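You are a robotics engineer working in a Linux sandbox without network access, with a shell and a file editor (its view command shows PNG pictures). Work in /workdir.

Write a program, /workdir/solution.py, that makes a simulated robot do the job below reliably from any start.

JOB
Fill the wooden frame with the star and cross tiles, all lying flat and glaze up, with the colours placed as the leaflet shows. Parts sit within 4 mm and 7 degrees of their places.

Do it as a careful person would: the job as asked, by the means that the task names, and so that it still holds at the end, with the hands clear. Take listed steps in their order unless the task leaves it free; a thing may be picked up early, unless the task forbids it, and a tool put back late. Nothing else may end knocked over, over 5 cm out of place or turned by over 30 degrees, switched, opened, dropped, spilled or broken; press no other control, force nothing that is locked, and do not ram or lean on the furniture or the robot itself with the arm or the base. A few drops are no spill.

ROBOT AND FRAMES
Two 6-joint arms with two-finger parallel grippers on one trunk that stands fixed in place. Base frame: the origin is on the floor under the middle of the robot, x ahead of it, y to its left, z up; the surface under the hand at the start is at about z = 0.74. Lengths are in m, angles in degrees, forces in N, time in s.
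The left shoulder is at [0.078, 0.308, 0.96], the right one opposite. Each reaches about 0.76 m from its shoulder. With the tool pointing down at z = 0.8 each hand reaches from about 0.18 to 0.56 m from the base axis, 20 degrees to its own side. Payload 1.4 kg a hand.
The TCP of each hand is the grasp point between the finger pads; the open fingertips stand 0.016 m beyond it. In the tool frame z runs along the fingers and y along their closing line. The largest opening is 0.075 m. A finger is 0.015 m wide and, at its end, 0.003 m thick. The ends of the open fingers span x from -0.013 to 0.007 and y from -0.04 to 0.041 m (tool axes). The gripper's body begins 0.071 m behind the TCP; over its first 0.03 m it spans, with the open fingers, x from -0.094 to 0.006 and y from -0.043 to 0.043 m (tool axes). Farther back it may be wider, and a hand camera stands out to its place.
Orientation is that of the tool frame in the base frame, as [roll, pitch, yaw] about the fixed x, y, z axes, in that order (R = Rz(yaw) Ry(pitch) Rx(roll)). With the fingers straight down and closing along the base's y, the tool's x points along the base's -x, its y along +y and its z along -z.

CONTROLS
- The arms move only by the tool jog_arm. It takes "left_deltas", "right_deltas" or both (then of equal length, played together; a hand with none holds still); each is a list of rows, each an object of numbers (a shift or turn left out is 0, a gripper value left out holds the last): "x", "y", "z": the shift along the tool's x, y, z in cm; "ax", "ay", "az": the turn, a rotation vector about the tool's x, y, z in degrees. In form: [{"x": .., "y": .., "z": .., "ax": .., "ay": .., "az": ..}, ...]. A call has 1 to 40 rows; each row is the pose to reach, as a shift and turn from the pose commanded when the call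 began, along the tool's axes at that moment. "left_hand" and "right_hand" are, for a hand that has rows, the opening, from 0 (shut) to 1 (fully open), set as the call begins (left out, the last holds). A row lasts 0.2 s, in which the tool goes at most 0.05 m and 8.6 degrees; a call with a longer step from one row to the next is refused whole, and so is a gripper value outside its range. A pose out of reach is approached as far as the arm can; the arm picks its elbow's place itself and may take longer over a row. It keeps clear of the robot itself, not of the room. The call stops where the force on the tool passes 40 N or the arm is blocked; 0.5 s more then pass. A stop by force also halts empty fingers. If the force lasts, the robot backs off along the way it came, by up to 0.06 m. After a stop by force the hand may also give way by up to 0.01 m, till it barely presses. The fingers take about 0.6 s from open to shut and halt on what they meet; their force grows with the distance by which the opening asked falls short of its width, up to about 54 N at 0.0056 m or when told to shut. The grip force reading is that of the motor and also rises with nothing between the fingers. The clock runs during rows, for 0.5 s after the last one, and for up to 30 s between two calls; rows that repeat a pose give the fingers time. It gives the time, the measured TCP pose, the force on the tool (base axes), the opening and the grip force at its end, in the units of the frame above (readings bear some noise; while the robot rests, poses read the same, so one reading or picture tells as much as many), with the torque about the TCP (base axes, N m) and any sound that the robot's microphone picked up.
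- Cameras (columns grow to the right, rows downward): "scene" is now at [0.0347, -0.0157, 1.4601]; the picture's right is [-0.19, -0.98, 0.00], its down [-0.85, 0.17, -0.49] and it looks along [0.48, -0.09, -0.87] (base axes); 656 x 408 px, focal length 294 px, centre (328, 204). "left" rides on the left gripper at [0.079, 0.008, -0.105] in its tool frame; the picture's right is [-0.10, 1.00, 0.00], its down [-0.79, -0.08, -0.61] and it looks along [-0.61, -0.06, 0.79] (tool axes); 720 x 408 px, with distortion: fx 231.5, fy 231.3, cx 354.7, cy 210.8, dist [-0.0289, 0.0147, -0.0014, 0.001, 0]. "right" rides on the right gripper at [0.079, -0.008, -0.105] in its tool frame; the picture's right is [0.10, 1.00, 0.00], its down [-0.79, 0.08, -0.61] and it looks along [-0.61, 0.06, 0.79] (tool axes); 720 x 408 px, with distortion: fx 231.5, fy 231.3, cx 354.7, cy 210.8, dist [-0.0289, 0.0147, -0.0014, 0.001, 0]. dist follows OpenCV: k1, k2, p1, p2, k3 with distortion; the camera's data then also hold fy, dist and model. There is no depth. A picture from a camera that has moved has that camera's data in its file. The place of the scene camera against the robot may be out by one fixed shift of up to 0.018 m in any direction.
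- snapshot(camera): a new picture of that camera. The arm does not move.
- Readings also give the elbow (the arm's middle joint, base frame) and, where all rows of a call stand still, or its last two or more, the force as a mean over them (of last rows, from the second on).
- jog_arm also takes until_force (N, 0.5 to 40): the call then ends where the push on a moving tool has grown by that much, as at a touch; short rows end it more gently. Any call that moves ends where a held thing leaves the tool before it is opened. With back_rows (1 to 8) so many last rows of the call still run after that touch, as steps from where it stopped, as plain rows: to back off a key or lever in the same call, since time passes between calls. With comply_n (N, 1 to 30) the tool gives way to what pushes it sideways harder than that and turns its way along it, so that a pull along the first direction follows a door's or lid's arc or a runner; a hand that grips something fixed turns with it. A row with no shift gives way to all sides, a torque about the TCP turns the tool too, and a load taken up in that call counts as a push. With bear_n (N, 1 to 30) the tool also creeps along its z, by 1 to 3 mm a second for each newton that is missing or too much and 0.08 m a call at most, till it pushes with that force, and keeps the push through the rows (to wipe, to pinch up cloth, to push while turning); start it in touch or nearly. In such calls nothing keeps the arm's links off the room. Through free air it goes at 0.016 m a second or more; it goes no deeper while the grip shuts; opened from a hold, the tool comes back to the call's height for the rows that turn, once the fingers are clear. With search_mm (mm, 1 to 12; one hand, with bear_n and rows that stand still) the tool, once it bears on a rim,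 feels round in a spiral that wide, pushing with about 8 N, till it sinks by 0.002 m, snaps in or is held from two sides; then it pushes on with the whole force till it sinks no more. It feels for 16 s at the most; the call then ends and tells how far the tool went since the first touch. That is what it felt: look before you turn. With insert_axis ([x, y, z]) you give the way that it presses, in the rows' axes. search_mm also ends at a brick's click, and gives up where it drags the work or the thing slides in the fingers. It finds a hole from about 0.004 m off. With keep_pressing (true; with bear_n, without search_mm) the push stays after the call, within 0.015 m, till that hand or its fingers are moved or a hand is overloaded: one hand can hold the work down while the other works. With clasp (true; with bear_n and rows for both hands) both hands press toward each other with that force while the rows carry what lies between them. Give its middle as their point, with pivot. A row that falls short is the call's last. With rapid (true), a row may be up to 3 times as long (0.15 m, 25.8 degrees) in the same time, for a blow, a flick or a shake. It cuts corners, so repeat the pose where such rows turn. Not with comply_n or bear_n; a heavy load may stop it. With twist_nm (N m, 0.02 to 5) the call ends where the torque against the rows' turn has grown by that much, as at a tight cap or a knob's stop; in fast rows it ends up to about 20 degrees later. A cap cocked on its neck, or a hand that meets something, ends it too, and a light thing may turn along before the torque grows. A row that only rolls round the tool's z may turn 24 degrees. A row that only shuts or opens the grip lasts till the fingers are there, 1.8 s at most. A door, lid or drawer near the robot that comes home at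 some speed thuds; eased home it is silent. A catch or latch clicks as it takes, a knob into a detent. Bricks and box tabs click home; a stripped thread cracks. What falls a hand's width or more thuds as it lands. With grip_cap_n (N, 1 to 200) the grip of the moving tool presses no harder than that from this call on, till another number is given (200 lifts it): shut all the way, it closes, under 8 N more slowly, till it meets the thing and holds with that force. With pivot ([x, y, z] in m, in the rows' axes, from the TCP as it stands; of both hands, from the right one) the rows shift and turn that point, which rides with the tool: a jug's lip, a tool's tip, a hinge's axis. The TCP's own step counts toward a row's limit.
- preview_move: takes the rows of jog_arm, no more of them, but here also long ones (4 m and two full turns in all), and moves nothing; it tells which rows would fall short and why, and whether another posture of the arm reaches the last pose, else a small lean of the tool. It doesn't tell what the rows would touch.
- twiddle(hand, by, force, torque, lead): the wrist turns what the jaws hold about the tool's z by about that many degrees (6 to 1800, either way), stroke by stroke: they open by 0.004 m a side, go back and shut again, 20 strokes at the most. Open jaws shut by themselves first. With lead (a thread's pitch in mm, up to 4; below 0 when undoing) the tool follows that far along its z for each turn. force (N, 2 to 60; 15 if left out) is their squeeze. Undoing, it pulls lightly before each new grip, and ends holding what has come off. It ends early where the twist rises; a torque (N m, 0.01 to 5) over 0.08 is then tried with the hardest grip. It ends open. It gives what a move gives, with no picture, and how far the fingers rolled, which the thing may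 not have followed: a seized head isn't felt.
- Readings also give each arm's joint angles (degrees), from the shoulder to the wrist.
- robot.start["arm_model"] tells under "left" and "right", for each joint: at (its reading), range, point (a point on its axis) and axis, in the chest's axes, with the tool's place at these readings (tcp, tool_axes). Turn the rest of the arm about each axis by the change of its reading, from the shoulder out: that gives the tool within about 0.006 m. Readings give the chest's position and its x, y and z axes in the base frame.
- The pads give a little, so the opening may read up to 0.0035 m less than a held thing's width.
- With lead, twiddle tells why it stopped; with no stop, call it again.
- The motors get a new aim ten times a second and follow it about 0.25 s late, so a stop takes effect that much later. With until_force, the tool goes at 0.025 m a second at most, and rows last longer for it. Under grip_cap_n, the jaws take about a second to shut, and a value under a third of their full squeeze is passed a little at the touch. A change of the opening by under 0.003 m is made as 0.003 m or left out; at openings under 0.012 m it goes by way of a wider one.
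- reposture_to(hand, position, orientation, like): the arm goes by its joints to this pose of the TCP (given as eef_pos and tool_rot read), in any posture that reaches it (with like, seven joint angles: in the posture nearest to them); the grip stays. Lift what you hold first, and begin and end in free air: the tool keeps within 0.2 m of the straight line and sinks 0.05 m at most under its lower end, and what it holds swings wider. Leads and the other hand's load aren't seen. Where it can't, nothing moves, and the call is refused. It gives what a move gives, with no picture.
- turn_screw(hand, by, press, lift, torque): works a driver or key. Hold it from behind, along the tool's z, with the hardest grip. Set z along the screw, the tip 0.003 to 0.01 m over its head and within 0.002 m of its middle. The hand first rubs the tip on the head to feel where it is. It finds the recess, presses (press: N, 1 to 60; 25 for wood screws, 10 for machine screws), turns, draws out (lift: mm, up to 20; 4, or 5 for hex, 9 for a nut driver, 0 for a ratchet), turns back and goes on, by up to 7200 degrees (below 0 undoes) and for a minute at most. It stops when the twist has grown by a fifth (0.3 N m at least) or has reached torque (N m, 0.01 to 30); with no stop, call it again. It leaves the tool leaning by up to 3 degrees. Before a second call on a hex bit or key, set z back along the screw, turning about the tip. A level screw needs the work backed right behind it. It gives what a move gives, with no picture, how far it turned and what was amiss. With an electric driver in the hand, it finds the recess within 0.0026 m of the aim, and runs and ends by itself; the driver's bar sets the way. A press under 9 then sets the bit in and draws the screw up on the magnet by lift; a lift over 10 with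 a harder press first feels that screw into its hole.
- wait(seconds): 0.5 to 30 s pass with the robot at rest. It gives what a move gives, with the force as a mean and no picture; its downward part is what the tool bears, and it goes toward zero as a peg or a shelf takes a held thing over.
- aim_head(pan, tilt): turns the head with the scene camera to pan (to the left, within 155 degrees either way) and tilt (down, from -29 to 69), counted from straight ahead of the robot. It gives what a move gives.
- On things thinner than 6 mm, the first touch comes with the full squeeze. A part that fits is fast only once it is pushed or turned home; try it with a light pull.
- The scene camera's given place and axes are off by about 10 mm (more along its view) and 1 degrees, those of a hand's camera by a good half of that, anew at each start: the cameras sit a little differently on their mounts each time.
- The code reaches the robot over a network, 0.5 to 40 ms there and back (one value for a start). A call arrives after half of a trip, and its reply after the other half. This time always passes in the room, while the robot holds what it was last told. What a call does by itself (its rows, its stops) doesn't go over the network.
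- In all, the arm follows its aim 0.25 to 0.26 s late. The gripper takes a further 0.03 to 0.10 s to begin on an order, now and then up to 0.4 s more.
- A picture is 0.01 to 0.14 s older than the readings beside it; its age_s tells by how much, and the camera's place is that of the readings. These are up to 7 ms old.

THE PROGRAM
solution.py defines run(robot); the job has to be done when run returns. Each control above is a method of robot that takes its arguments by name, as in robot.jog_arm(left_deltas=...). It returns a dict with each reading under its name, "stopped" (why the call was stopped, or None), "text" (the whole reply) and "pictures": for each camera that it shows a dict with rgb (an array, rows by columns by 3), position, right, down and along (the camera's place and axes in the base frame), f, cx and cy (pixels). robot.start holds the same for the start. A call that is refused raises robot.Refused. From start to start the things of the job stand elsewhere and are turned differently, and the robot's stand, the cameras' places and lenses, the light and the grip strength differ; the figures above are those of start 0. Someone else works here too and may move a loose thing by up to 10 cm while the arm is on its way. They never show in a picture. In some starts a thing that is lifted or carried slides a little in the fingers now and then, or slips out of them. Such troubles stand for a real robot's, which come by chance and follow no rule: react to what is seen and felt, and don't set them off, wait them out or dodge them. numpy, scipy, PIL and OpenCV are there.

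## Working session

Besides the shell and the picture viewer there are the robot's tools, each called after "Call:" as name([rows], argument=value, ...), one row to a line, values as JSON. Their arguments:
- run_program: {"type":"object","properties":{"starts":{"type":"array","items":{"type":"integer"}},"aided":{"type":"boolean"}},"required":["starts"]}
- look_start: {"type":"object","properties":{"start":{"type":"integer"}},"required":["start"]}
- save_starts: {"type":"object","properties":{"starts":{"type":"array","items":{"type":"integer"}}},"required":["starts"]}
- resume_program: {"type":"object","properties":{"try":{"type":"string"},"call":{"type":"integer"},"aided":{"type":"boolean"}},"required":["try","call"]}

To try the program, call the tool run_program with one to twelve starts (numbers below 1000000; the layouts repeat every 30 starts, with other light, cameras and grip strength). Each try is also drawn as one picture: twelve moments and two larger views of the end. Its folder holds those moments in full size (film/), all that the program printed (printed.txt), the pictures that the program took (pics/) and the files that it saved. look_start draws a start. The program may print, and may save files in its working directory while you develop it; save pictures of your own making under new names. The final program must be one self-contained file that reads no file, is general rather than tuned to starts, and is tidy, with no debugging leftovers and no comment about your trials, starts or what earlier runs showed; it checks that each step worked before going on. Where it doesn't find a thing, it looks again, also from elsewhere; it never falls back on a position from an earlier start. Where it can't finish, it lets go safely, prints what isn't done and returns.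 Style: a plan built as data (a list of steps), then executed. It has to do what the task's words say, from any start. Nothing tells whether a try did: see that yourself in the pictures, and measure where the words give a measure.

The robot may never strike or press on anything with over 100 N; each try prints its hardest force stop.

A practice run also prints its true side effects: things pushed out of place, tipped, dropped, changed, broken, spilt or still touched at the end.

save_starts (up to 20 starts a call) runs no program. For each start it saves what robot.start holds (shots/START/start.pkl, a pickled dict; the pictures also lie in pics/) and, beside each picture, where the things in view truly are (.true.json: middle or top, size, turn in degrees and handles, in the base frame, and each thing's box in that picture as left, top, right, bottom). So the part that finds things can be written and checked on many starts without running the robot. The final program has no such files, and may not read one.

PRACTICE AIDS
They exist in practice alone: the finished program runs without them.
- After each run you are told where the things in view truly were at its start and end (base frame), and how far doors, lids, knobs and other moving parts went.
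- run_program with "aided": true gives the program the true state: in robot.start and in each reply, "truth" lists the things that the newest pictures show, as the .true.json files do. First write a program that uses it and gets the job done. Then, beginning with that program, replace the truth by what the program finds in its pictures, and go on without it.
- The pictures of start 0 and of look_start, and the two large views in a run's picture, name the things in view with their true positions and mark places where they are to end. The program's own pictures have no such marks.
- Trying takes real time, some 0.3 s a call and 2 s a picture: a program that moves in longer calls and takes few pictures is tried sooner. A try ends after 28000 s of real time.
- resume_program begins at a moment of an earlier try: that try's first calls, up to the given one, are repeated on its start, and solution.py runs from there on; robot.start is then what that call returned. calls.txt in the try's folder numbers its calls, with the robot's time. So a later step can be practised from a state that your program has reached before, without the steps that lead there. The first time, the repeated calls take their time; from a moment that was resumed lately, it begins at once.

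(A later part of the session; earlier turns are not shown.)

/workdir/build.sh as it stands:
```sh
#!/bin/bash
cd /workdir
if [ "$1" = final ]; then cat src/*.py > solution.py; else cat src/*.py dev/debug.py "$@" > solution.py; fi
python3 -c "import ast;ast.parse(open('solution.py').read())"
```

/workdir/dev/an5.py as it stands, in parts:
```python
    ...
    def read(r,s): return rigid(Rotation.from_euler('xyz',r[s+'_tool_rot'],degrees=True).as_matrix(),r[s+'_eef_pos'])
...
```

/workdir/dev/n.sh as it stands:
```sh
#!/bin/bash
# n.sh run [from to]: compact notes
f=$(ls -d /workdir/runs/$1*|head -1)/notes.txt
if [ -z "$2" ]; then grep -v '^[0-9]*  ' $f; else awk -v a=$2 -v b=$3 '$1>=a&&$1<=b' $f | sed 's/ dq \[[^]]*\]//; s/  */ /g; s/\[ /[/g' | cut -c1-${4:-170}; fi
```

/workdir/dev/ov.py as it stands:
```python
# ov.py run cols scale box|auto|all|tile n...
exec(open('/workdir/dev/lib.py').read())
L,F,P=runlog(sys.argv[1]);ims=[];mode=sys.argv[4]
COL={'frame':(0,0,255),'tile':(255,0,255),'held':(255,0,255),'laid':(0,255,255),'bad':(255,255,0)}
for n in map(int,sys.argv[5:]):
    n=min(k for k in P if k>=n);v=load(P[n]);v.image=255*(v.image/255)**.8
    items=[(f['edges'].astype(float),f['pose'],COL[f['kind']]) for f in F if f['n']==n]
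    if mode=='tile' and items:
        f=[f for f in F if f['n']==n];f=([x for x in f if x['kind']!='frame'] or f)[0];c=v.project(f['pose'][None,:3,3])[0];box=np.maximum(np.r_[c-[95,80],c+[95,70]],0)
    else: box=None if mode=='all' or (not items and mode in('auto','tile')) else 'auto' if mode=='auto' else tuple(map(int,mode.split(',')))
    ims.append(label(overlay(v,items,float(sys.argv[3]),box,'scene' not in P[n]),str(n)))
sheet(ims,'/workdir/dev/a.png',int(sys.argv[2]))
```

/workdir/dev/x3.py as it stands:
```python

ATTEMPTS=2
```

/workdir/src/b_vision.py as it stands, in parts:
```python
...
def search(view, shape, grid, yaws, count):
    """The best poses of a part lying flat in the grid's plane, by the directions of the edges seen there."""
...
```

```bash
cd /workdir; printf '\nATTEMPTS=3\n' > dev/x3.py; ./build.sh dev/x3.py
```

```text
(no output)
```

Call:
run_program(starts=[1])

```text
start 1: the program ran to its end; ended at 888 s after 579 calls; force stops 0; side effects: none; picture: runs/020_start1/film.png
truly, at the start (base frame, m): tile frame middle [0.453, -0.017, 0.757], turned -104.0 degrees; blue star tile middle [0.386, 0.251, 0.754], turned -92.0 degrees; yellow star tile middle [0.475, 0.335, 0.754], turned -66.0 degrees; cross tile middle [0.569, 0.285, 0.754], turned -72.0 degrees; yellow star tile middle [0.39, 0.339, 0.754], turned -53.0 degrees; white star tile middle [0.471, 0.247, 0.754], turned -40.0 degrees; white star tile middle [0.478, 0.424, 0.754], turned -79.0 degrees; blue star tile middle [0.393, 0.427, 0.754], turned -27.0 degrees; half cross tile middle [0.408, -0.218, 0.754], turned -85.0 degrees; cross tile middle [0.572, -0.262, 0.754], turned -100.0 degrees; half cross tile middle [0.408, -0.399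, 0.754], turned -98.0 degrees; half cross tile middle [0.407, -0.304, 0.754], turned -20.0 degrees; half cross tile middle [0.459, -0.395, 0.754], turned 85.0 degrees; half cross tile middle [0.469, -0.311, 0.754], turned 100.0 degrees; half cross tile middle [0.474, -0.226, 0.754], turned 175.0 degrees; right tile tray middle [0.53, -0.308, 0.747], turned -90.0 degrees
truly, at the end (base frame, m): tile frame middle [0.33, 0.001, 0.757], turned -98.0 degrees; blue star tile middle [0.35, -0.067, 0.766], turned -98.0 degrees; yellow star tile middle [0.288, -0.059, 0.766], turned 172.0 degrees; cross tile middle [0.324, -0.031, 0.766], turned -98.0 degrees; yellow star tile middle [0.369, 0.061, 0.766], turned -98.0 degrees; white star tile middle [0.36, -0.004, 0.766], turned -53.0 degrees; white star tile middle [0.297, 0.004, 0.766], turned -143.0 degrees; blue star tile middle [0.306, 0.067, 0.766], turned -97.0 degrees; half cross tile middle [0.278, -0.026, 0.766], turned -98.0 degrees; cross tile middle [0.333, 0.032, 0.766], turned -98.0 degrees; half cross tile middle [0.372, -0.037, 0.766], turned 83.0 degrees; half cross tile middle [0.383, 0.027, 0.766], turned 82.0 degrees; half cross tile middle [0.317, -0.079, 0.766], turned -8.0 degrees; half cross tile middle [0.286, 0.038, 0.766], turned -98.0 degrees; half cross tile middle [0.34, 0.081, 0.766], turned 172.0 degrees; yellow t-shirt middle [0.351, -0.609, 0.773], its own corners (two of the hem, then the upper outer ends) [[0.287, -0.604, 0.741], [0.325, -0.614, 0.741], [0.376, -0.702, 0.741], [0.301, -0.53, 0.741]], the middle of its top edge [0.448, -0.625, 0.741], 22% lying open
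lay('cross', 'teal', 0, 1, 0): things have changed about the tile
lay('star', 'yellow', -1, -2, 0): things have changed about the tile
lay('star', 'yellow', -1, -2, 0): things have changed about the tile
```

```bash
cd /workdir; dev/n.sh 020 | grep -v "PICK\|ROUTE" | cut -c1-150; cat > dev/st.py <<'E'
import re,sys,glob,numpy as np
np.set_printoptions(precision=1,suppress=True,linewidth=200)
for run in sys.argv[1:]:
  for d in sorted(glob.glob(f'/workdir/runs/{run}*')):
    R={}
    for l in open(d+'/notes.txt'):
        m=re.search(r'move (.) (\d+) .*rtz \[([^]]*)\]',l)
        if m: R.setdefault(m[1]+m[2],[]).append(np.array(m[3].split(),float))
    print(d[-12:],'; '.join('%s n%d med %s p80 %s'%(k,len(v),np.median(v,0),np.percentile(np.abs(v),80,0)) for k,v in sorted(R.items())))
E
python3 dev/st.py 020
```

```text
6 SURVEY (449 -28 775.0 -15.0)
11 CALIBRATE left True [-4.0 -0.4 -9.8  0.7  0.4  0.2] sc 0.91
18 CALIBRATE right True [-5.4  3.0 -6.8  0.1  0.0 -0.5] sc 0.84
22 SURVEY (450 -28 775.0 -15.0)
22 WORK PLACE (335 3 775.0 -8.0)
79 INSERT (64 32 0.0 180.0) aside [-1.0 -0.0] q [ 47  54  71  51  88 -33]
97 MEASURE half (64 32 0.0 180.0) [-0.2 -0.3  0.0  0.0  0.0  0.2] sc 0.80 0.80 askew [-0.2  0.5  2.1  0.3  2.1  0.1]
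106 INSERT (64 -32 0.0 180.0) aside [-1.0 -0.0] q [ 43  43  92  42  88 -40]
123 MEASURE half (64 -32 0.0 180.0) [ 0.1 -0.6  0.0  0.0  0.0  0.5] sc 0.85 0.83 askew [ 0.1 -0.4  1.0  1.1  1.2  0.5]
134 INSERT (0 96 0.0 -90.0) aside [-0.0 -1.0] q [51 52 73 50 95 59]
156 MEASURE half (0 96 0.0 -90.0) [-0.4 -2.0 -0.2 -0.2 -0.0 -0.6] sc 0.51 0.52 askew [ 0.0 -1.8  1.8 -3.7  9.2  0.3]
168 INSERT (32 64 0.0 0.0) aside [-1.5 -0.3] q [-38  42  91  41  88  -7]
188 MEASURE star (32 64 0.0 0.0) [-1.8  0.4 -0.1  0.3  0.1  0.5] sc 0.80 0.59 askew [-4.1  1.7  5.2  5.7 -0.4  1.8]
197 INSERT (32 0 0.0 0.0) aside [-1.8  0.5] q [-44  49  79  47  90 -13]
217 MEASURE star (32 0 0.0 0.0) [-1.0  0.5  0.0  0.3  0.3  0.3] sc 0.89 0.91 askew [-1.6  0.8  1.3  1.8  1.5  0.6]
230 INSERT (32 -64 0.0 45.0) aside [-1.5  0.2] q [-51  54  71  45  87 -20]
250 MEASURE star (32 -64 0.0 0.0) [-3.3  0.8 -0.1  0.1  0.1 -2.8] sc 0.58 0.52 askew [-7.7  3.1  7.5 -0.1 -8.3 -1.6]
268 INSERT (0 -96 0.0 90.0) aside [-2.5  0.2] q [ 36  32 110  38  92  44]
286 MEASURE half (0 -96 0.0 90.0) [ 0.9  1.1 -0.1  0.1  0.0 -1.7] sc 0.69 0.68 askew [ 1.1  4.0  2.6 -8.0  2.4 -2.5]
288 TROUBLE in approach things have changed about the tile sc 0.63
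305 INSERT (0 32 0.0 90.0) aside [-2.5  0.2] q [ 50  35 105  20  94  14]
327 MEASURE cross (0 32 0.0 0.0) [-1.3 -2.4  2.1 -1.4  1.8  0.8] sc 0.58 0.65 askew [-1.3 -2.4  2.1 -1.4  1.8  0.8]
341 INSERT (0 -32 0.0 0.0) aside [-2.5  1.0] q [-51  41  95  30  91   3]
373 MEASURE cross (0 -32 0.0 0.0) [-0.2 -0.5  0.1 -0.2  0.0 -2.7] sc 0.54 0.57 askew [-4.6  4.1  8.6  2.4 -0.5  0.6]
384 INSERT (-32 64 0.0 -45.0) aside [-1.3 -1.5] q [-42  32 110  33  89 -11]
402 MEASURE star (-32 64 0.0 0.0) [-0.4 -1.4  0.2 -0.3 -0.4  1.0] sc 0.54 0.58 askew [-3.7  0.2  6.3  2.3 -1.0  1.5]
415 INSERT (-32 0 0.0 -45.0) aside [-2.5 -1.5] q [-49  39  98  38  90 -18]
449 MEASURE star (-32 0 0.0 0.0) [-0.8 -0.9 -0.1  0.1  0.5 -0.6] sc 0.88 0.89 askew [-1.2 -0.7  0.6  0.2  2.5 -0.8]
453 TROUBLE in approach things have changed about the tile sc 0.38
463 TROUBLE in approach things have changed about the tile sc 0.14
470 SURVEY (325 -9 775.0 -8.7)
470 WORK PLACE (335 -10 775.0 -8.0)
483 INSERT (-32 -64 0.0 -90.0) aside [-1.3  1.2] q [-57  44  89  38  93  19]
521 MEASURE star (-32 -64 0.0 0.0) [-0.3 -0.7 -0.2  0.4  0.0 -0.4] sc 0.78 0.77 askew [-0.1 -1.1 -1.0  1.2 -0.0 -0.2]
531 INSERT (-64 32 0.0 0.0) aside [-0.3 -0.8] q [ 57  44  90  43  88 -23]
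551 MEASURE half (-64 32 0.0 0.0) [-0.5  2.7 -0.8 -1.9  3.2  0.6] sc 0.67 0.75 askew [-0.5  2.7 -0.8 -1.9  3.2  0.6]
564 INSERT (-64 -32 0.0 0.0) aside [-0.3 -0.5] q [ 53  32 110  33  88 -27]
578 MEASURE half (-64 -32 0.0 0.0) [ 0.3 -2.0 -0.1 -0.0  0.2 -0.1] sc 0.85 0.73 askew [ 0.7 -1.0  2.2 23.1  4.1 -1.8]
END real time 1024 clock 888.0 calls 579
s/020_start1 l3 n79 med [-0.5 -0.5  1. ] p80 [2.2 0.9 2.1]; l8 n34 med [ 0.2 -0.1 -0.1] p80 [1.8 1.  2. ]; r3 n53 med [-0.1  0.1  0.3] p80 [1.3 1.2 1.7]; r8 n37 med [ 0.  -0.1 -0.1] p80 [0.9 1.1 1.1]
```

View /workdir/runs/020_start1/film.png

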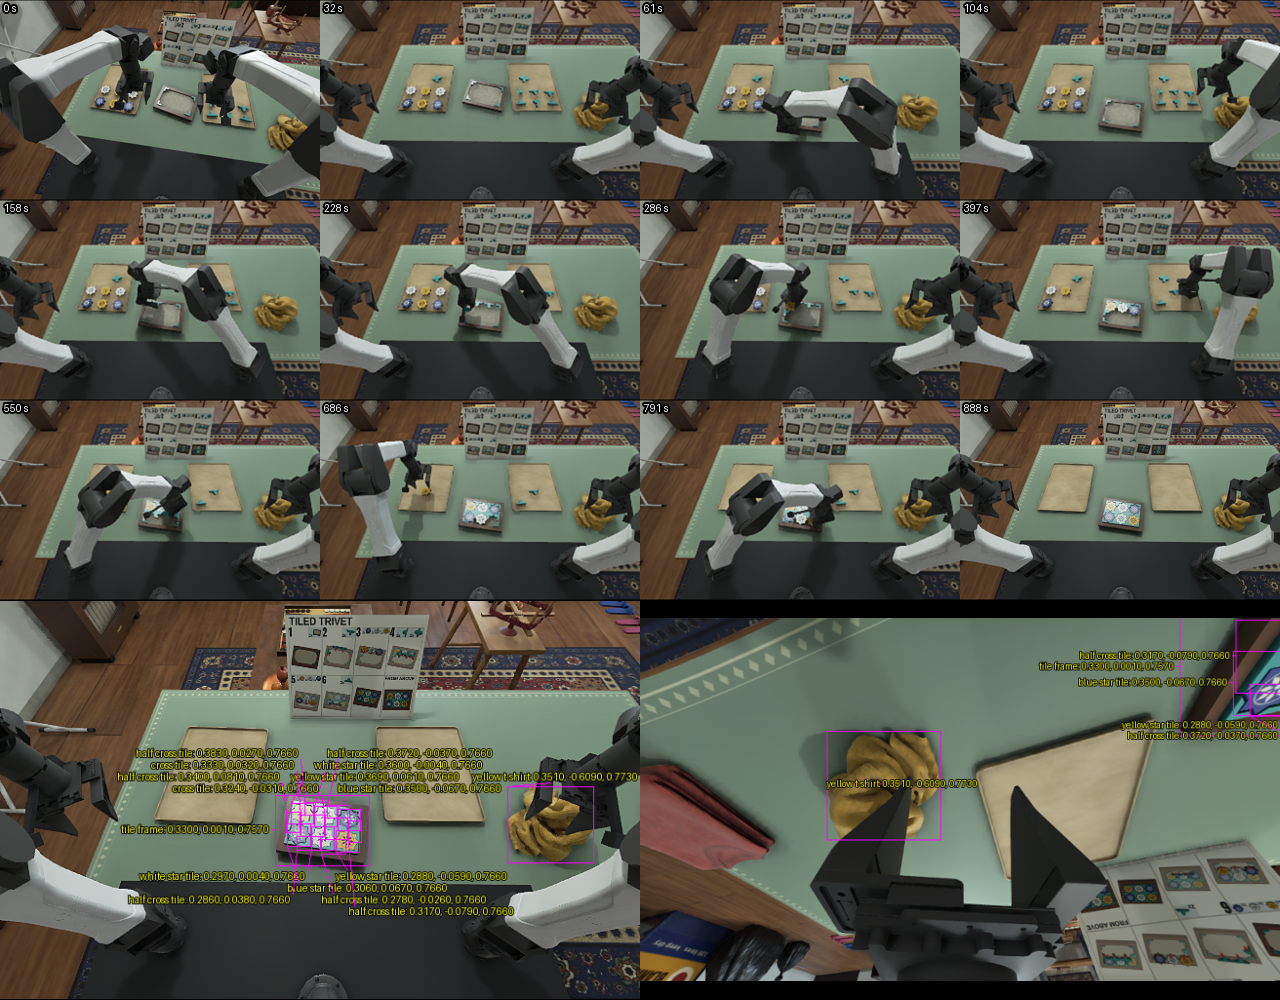

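```bash
cd /workdir; rm -f dev/a.png; python3 dev/ov.py 020 3 2.6 tile 156 250 327 373 402 551; dev/n.sh 020 286 292 260; dev/n.sh 020 449 466 220
```

```text
286 frame (324 -11 775.0 -9.5) sc 0.66 seen 0.93 
286 MEASURE half (0 -96 0.0 90.0) [0.9 1.1 -0.1 0.1 0.0 -1.7] sc 0.69 0.68 askew [1.1 4.0 2.6 -8.0 2.4 -2.5]
286 ROUTE 0.5
286 PICK right cross teal (380 -231 758.6 4.4) tilt 5 w 45 op 65 cost 0.2 q [15 32 115 29 87 -34]
288 spot 7 ht(383 -230 756.8 3.2) ht(477 -323 756.3 -171.0) sy(481 334 759.6 23.8) sb(404 429 759.8 16.7) ct(565 -277 753.6 79.5) sw(486 417 764.6 9.4) ct(582 274 760.6 15.8)
288 TROUBLE in approach things have changed about the tile sc 0.63
289 move r 8 want [0.0 0.0 0.0 0.0 0.0 0.0] err [0.1 0.1 0.1 -0.0 0.1 -0.0] rtz [-0.7 0.4 -0.9] bias [-0.0 -0.1 0.0 -0.1 0.1 0.0]
290 move r 8 want [0.0 0.0 0.0 0.0 0.0 0.0] err [0.0 0.0 0.0 -0.0 0.0 0.0] rtz [0.0 -0.0 -0.1] bias [-0.0 -0.1 0.0 -0.1 0.1 0.0]
292 ROUTE 1.9
292 PICK right cross teal (565 -277 753.6 79.5) tilt 20 w 45 op 65 cost 0.4 q [1 56 73 35 79 -32]
449 frame (335 5 775.0 -8.5) sc 0.54 seen 0.90 
449 MEASURE star (-32 0 0.0 0.0) [-0.8 -0.9 -0.1 0.1 0.5 -0.6] sc 0.88 0.89 askew [-1.2 -0.7 0.6 0.2 2.5 -0.8]
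451 spot 3 sy(475 340 759.3 23.2) ht(383 -230 756.8 3.2) ht(477 -323 756.3 -171.0)
451 ROUTE 0.5
451 PICK left star yellow (475 340 759.3 23.2) tilt 5 w 55 op 75 cost 0.1 q [5 48 85 42 90 4]
453 spot 2 ht(383 -230 756.8 3.2) ht(477 -323 756.3 -171.0)
453 TROUBLE in approach things have changed about the tile sc 0.38
454 move l 8 want [0.0 0.0 0.0 0.0 0.0 0.0] err [-0.1 0.1 0.0 -0.1 -0.1 -0.0] rtz [-0.0 -0.5 -0.5] bias [-0.0 -0.0 -0.0 -0.1 -0.1 0.1]
455 move l 8 want [0.0 0.0 0.0 0.0 0.0 0.0] err [-0.1 -0.0 0.0 -0.0 0.0 0.0] rtz [-0.0 -0.5 -0.1] bias [-0.0 -0.0 -0.0 -0.1 -0.1 0.1]
459 spot 3 sw(476 341 762.0 23.7) ht(383 -230 756.8 3.2) ht(477 -323 756.3 -171.0)
461 spot 3 sy(476 339 761.9 23.4) ht(383 -230 756.8 3.2) ht(477 -323 756.3 -171.0)
461 ROUTE 0.9
461 PICK left star yellow (476 339 761.9 23.4) tilt 10 w 55 op 75 cost 0.1 q [5 44 92 34 91 4]
463 spot 2 ht(383 -230 756.8 3.2) ht(477 -323 756.3 -171.0)
463 TROUBLE in approach things have changed about the tile sc 0.14
464 move l 8 want [0.0 0.0 0.0 0.0 0.0 0.0] err [-0.0 0.0 0.0 -0.0 -0.0 -0.1] rtz [-0.0 -0.2 -0.2] bias [-0.0 -0.0 -0.0 -0.0 -0.0 0.0]
465 move l 8 want [0.0 0.0 0.0 0.0 0.0 0.0] err [0.0 0.0 0.0 -0.0 0.0 0.0] rtz [-0.0 0.0 -0.1] bias [-0.0 -0.0 -0.0 -0.0 -0.0 0.0]
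```

View /workdir/dev/a.png

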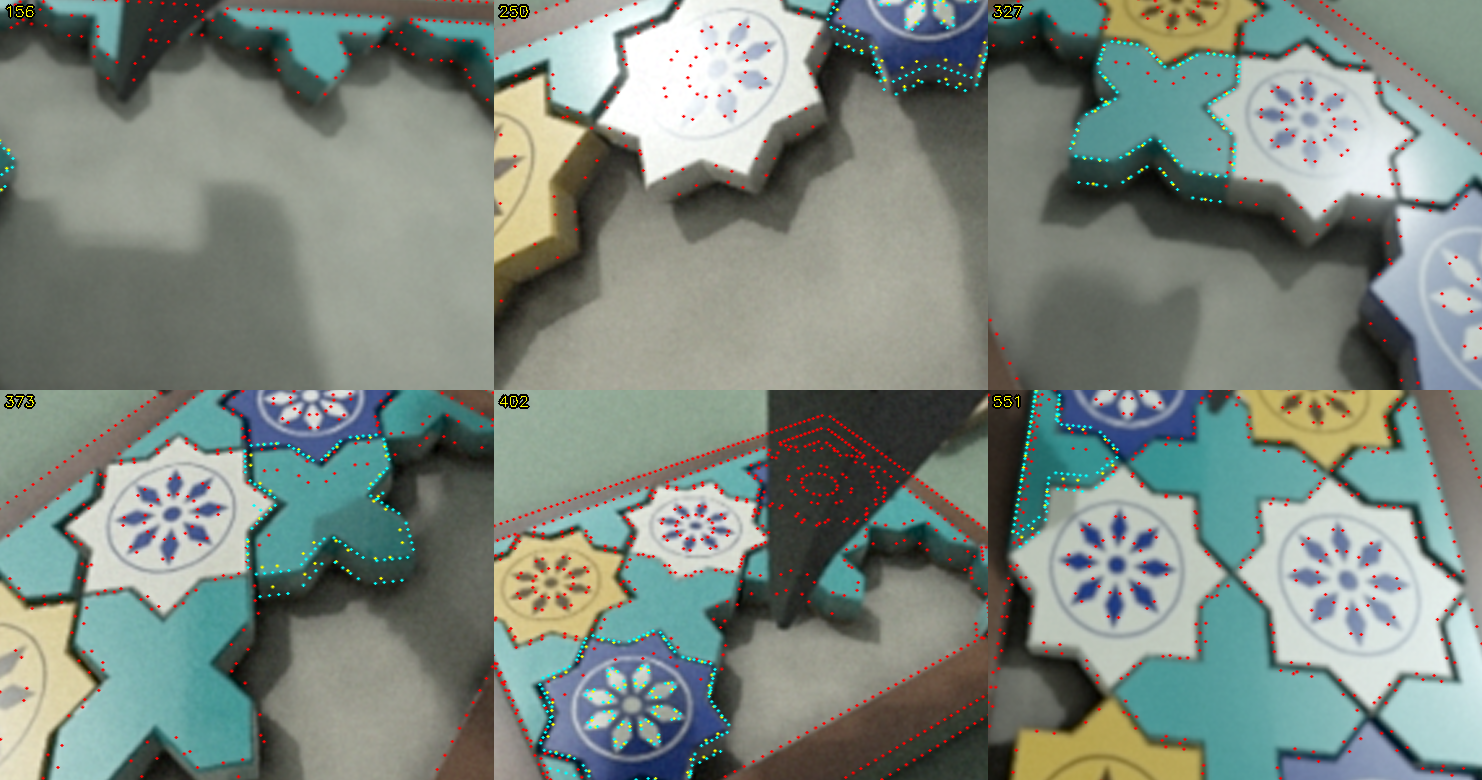

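```bash
cd /workdir; rm -f dev/a.png; sed -i "s/c=v.project(f\['pose'\]\[None,:3,3\])\[0\]/c=v.project(apply(f['pose'],f['edges'][:,:3].astype(float))).mean(0)/" dev/ov.py; python3 - <<'E'
t=open('/workdir/dev/ov.py').read()
t=t.replace("for f in F if f['n']==n]\n    if mode","for f in F if f['n']==n and f['kind'] not in os.environ.get('HIDE','')]\n    if mode")
open('/workdir/dev/ov.py','w').write(t)
E
HIDE=frame,bad python3 dev/ov.py 020 4 2.0 tile 156 250 373 402; cp dev/a.png dev/b.png; HIDE=bad python3 dev/ov.py 020 3 .7 all 288 453 463; python3 - <<'E'
import cv2,numpy as np
a,b=cv2.imread('/workdir/dev/a.png'),cv2.imread('/workdir/dev/b.png');w=max(a.shape[1],b.shape[1])
cv2.imwrite('/workdir/dev/a.png',np.vstack([np.pad(i,((0,0),(0,w-i.shape[1]),(0,0))) for i in (b,a)]))
E
```

```text
(no output)
```

View /workdir/dev/a.png

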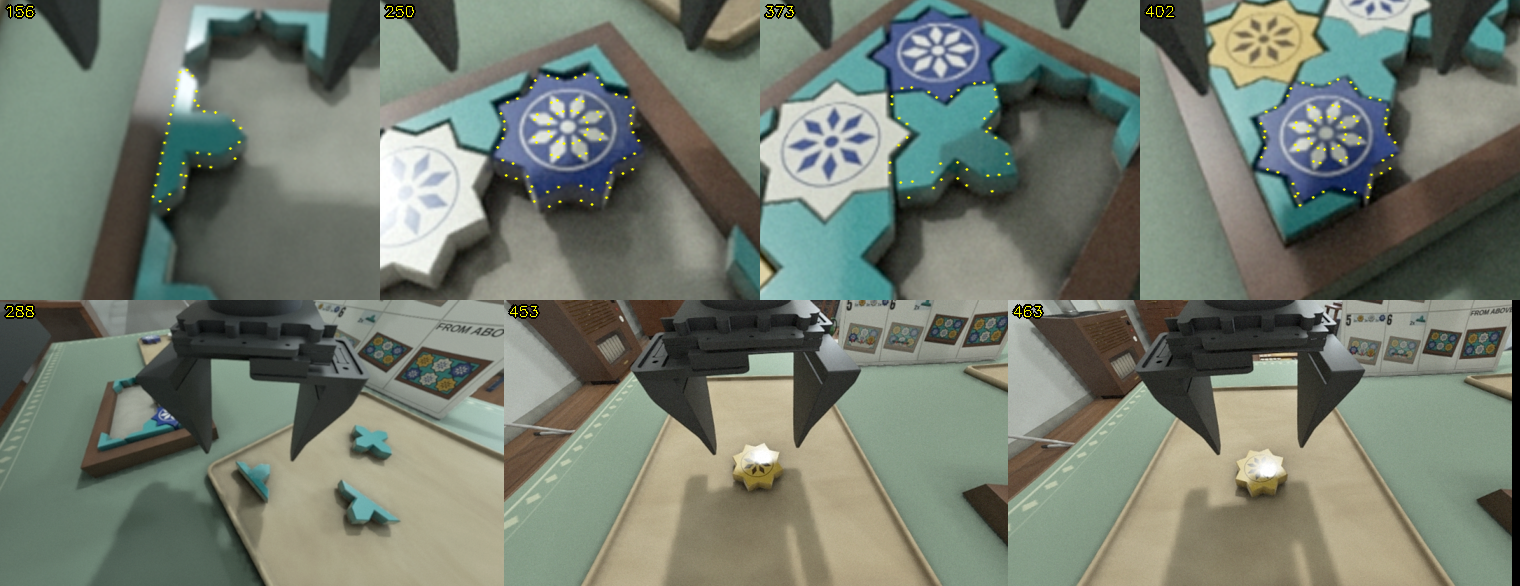

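```bash
cd /workdir; rm -f dev/a.png; HIDE=laid,bad python3 dev/ov.py 020 2 1.5 110,0,620,330 402 373 500 578; dev/n.sh 020 483 521 175 | grep -v held
```

```text
483 INSERT (-32 -64 0.0 -90.0) aside [-1.3 1.2] q [-57 44 89 38 93 19]
485 frame (335 5 775.0 -8.4) sc 0.61 seen 0.51 OFF [-8.8 -10.3 32.1 -1.4 2.7 -1.8] miss 15.2
486 move l 8 want [0.6 0.5 1.2 -4.7 0.5 -1.3] err [-0.1 0.4 -0.5 0.2 0.2 -0.2] rtz [1.2 -1.1 -0.9] bias [0.1 -0.3 0.3 -0.0 -0.1 0.1]
487 frame (336 5 775.0 -8.0) sc 0.59 seen 0.48 OFF [1.6 -2.8 23.4 -0.5 -0.4 -0.6] miss 3.7
488 move l 3 want [0.0 0.4 0.0 -0.0 -1.1 -0.4] err [-0.1 0.2 0.1 -0.1 -0.1 -0.1] rtz [-1.2 -0.8 -2.1] bias [0.1 -0.4 0.3 -0.0 -0.1 0.2]
489 frame (336 5 775.0 -8.0) sc 0.59 seen 0.48 OFF [-1.7 -2.5 18.4 -0.5 0.8 0.1] miss 3.3
490 move l 3 want [0.0 -0.3 0.0 -0.1 -0.2 0.1] err [-0.0 0.1 0.0 -0.1 -0.0 0.2] rtz [-0.3 -0.0 -1.0] bias [0.1 -0.4 0.3 0.0 -0.0 0.1]
491 frame (335 5 775.0 -8.1) sc 0.59 seen 0.48 OFF [-2.0 -1.6 18.7 -0.1 1.0 -0.0] miss 2.8
492 move l 3 want [0.0 1.4 0.0 -1.2 0.1 -0.1] err [-0.1 -1.1 0.2 0.2 0.2 -0.2] rtz [1.2 -1.6 7.2] bias [0.1 -0.4 0.3 0.0 -0.0 0.1]
493 frame (335 4 775.0 -8.0) sc 0.60 seen 0.47 OFF [0.3 0.0 17.2 0.3 0.5 0.0] miss 0.2
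494 move l 3 want [0.0 -0.5 0.0 0.7 0.0 0.0] err [0.1 -0.3 0.2 -0.2 0.2 0.0] rtz [0.9 0.0 1.3] bias [0.1 -0.3 -0.1 0.1 -0.1 0.1]
495 frame (336 5 775.0 -8.3) sc 0.59 seen 0.48 OFF [-0.2 -1.3 20.8 -0.1 0.7 0.1] miss 1.4
496 move l 3 want [0.2 1.7 0.0 -0.9 0.4 0.3] err [-0.1 -0.9 -0.1 0.6 -0.0 0.0] rtz [0.9 -0.7 7.3] bias [0.1 -0.3 -0.1 0.1 -0.1 0.1]
497 frame (336 5 775.0 -8.3) sc 0.60 seen 0.48 OFF [-0.4 -1.7 17.1 -0.6 0.6 -0.0] miss 1.9
498 move l 3 want [0.0 1.2 0.0 -0.9 -0.1 0.0] err [-0.1 -1.2 0.0 0.8 -0.0 -0.0] rtz [-0.1 -0.3 8.6] bias [0.1 -0.3 -0.1 0.1 -0.1 0.1]
499 frame (336 5 775.0 -8.3) sc 0.60 seen 0.47 OFF [-0.3 -1.5 17.0 -0.4 0.3 -0.3] miss 1.8
500 move l 3 want [0.0 1.2 0.0 -0.7 -0.7 -0.2] err [-0.1 -1.1 -0.1 0.7 0.5 -0.3] rtz [1.0 -2.2 8.5] bias [0.1 -0.3 -0.1 0.1 -0.1 0.1]
501 frame (336 5 775.0 -8.2) sc 0.61 seen 0.47 OFF [-0.1 -1.4 17.1 -0.6 0.3 0.1] miss 1.7
502 move l 3 want [0.0 -0.5 0.0 0.5 -0.6 0.2] err [-0.0 0.3 0.0 0.1 0.0 0.0] rtz [-1.5 -0.4 -2.0] bias [0.1 -0.4 -0.1 0.1 -0.2 0.1]
503 frame (336 5 775.0 -8.4) sc 0.61 seen 0.48 OFF [-3.3 -1.5 17.7 -0.8 1.1 0.1] miss 4.0
504 move l 3 want [-0.3 -0.1 2.5 -3.7 0.1 -0.2] err [0.1 -0.9 -0.5 1.1 0.2 -0.0] rtz [1.0 0.1 8.3] bias [0.1 -0.4 -0.1 0.1 -0.2 0.1]
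505 frame (335 4 775.0 -8.4) sc 0.61 seen 0.48 OFF [-1.8 -0.3 17.1 0.5 -0.1 -0.0] miss 1.8
506 move l 3 want [0.0 -0.5 0.0 0.6 0.7 -0.1] err [0.1 0.2 -0.0 0.2 0.1 -0.1] rtz [-1.2 0.6 -1.0] bias [0.1 -0.5 -0.1 -0.0 -0.2 0.2]
507 frame (335 5 775.0 -8.4) sc 0.61 seen 0.48 OFF [-1.9 -4.0 19.2 -0.4 -0.0 0.4] miss 4.7
508 move l 3 want [0.0 1.5 0.0 -1.8 -0.5 0.5] err [-0.1 -0.1 0.0 0.5 -0.3 0.2] rtz [-2.1 0.4 0.5] bias [0.1 -0.5 -0.1 -0.0 -0.2 0.2]
509 frame (335 5 775.0 -8.4) sc 0.61 seen 0.47 OFF [-1.6 -1.4 10.2 -0.3 0.3 -0.6] miss 2.5
510 move l 3 want [0.0 0.0 0.0 -0.5 -0.1 -0.6] err [0.0 0.0 -0.1 0.5 -0.0 0.2] rtz [-1.8 0.5 0.2] bias [0.1 -0.5 -0.1 -0.3 -0.2 0.1]
511 frame (335 5 775.0 -8.2) sc 0.61 seen 0.47 OFF [-1.6 -1.2 10.2 -0.1 0.2 -0.5] miss 2.4
512 move l 3 want [0.0 0.0 0.0 -0.5 -0.1 -0.5] err [-0.1 -0.0 -0.0 0.5 -0.1 0.1] rtz [-2.0 -0.6 0.4] bias [0.1 -0.5 -0.1 -0.5 -0.1 0.0]
513 frame (335 4 775.0 -8.6) sc 0.61 seen 0.47 OFF [-1.5 -1.1 10.2 -0.3 0.4 0.0] miss 2.0
514 move l 3 want [0.0 0.0 0.0 -0.4 0.1 0.0] err [-0.0 -0.0 -0.0 0.4 0.1 -0.1] rtz [-1.8 -0.8 0.2] bias [0.1 -0.5 -0.1 -0.8 -0.2 0.0]
515 frame (335 4 775.0 -8.4) sc 0.61 seen 0.47 OFF [-1.5 -1.2 10.3 -0.4 0.3 -0.3] miss 2.1
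516 move l 3 want [0.0 0.0 0.0 -0.4 -0.0 -0.2] err [0.0 -0.1 0.1 0.4 -0.2 -0.0] rtz [-2.0 0.9 0.3] bias [0.1 -0.5 -0.1 -1.0 -0.1 0.0]
517 frame (335 5 775.0 -8.4) sc 0.61 seen 0.47 OFF [-1.4 -1.1 10.1 -0.3 0.1 -0.1] miss 2.0
518 move l 8 want [0.0 0.0 0.0 0.0 0.0 0.0] err [-0.1 0.0 -0.1 -0.3 -0.3 -0.0] rtz [1.9 0.4 0.5] bias [0.1 -0.5 -0.1 -1.0 -0.1 0.0]
521 frame (336 4 775.0 -8.6) sc 0.63 seen 0.61 
521 MEASURE star (-32 -64 0.0 0.0) [-0.3 -0.7 -0.2 0.4 0.0 -0.4] sc 0.78 0.77 askew [-0.1 -1.1 -1.0 1.2 -0.0 -0.2]
521 ROUTE 1.0
521 PICK right half teal (477 -323 756.3 -171.0) tilt 5 w 31 op 51 cost 0.6 q [-7 43 96 40 95 74]
```

View /workdir/dev/a.png

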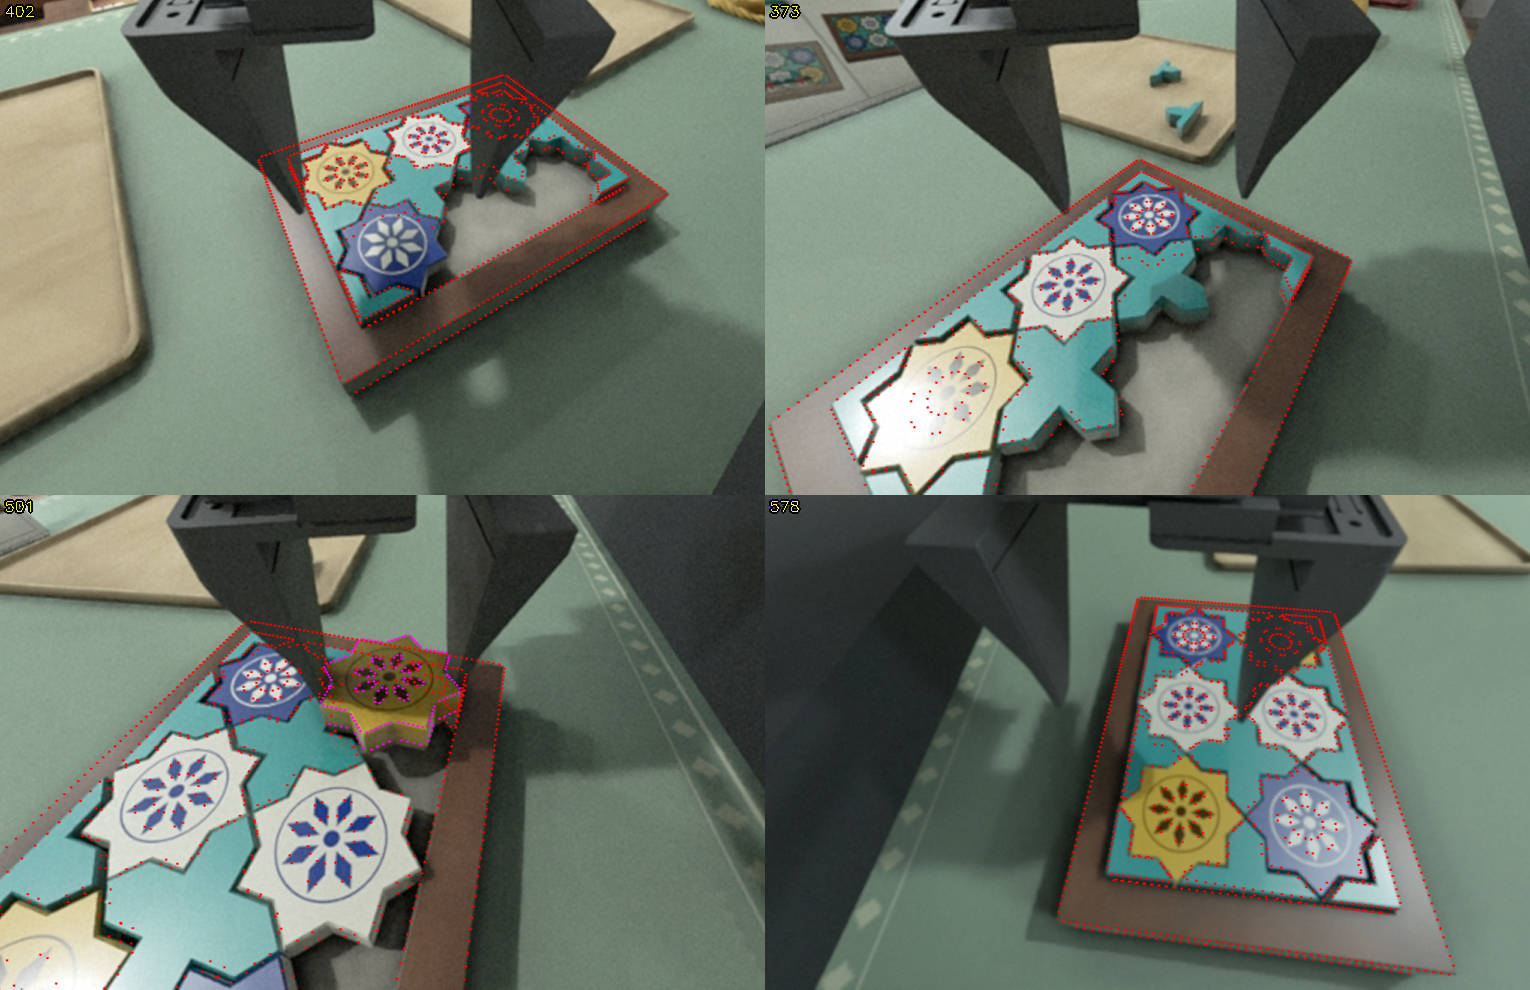

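```bash
cd /workdir; ls; cat build.sh; wc -l src/*.py; ls dev
```

```text
build.sh
dev
pics
runs
shots
solution.py
src
start0
#!/bin/bash
cd /workdir
if [ "$1" = final ]; then cat src/*.py > solution.py; else cat src/*.py dev/debug.py "$@" > solution.py; fi
python3 -c "import ast;ast.parse(open('solution.py').read())"
  221 src/a_geometry.py
  178 src/b_vision.py
  243 src/c_arm.py
  146 src/d_plan.py
  506 src/e_job.py
 1294 total
a.png
an1.py
an10.py
an11.py
an12.py
an13.py
an2.py
an3.py
an4.py
an5.py
an6.py
an7.py
an8.py
an9.py
b.png
base.py
crop.py
debug.py
e1.py
e2.py
e3.py
e4.py
geo1.py
geo2.py
geo3.py
grid.py
kin0.py
kin1.py
lib.py
m0.png
m1.png
m2.png
mont.py
n.sh
ov.py
show.py
src_v1
src_v2
st.py
t1.py
t10.py
t11.py
t12.py
t13.py
t14.py
t15.py
t2.py
t3.py
t4.py
t5.py
t6.py
t7.py
t8.py
t9.py
vis0.py
x1.py
x2.py
x3.py
x4.py
```

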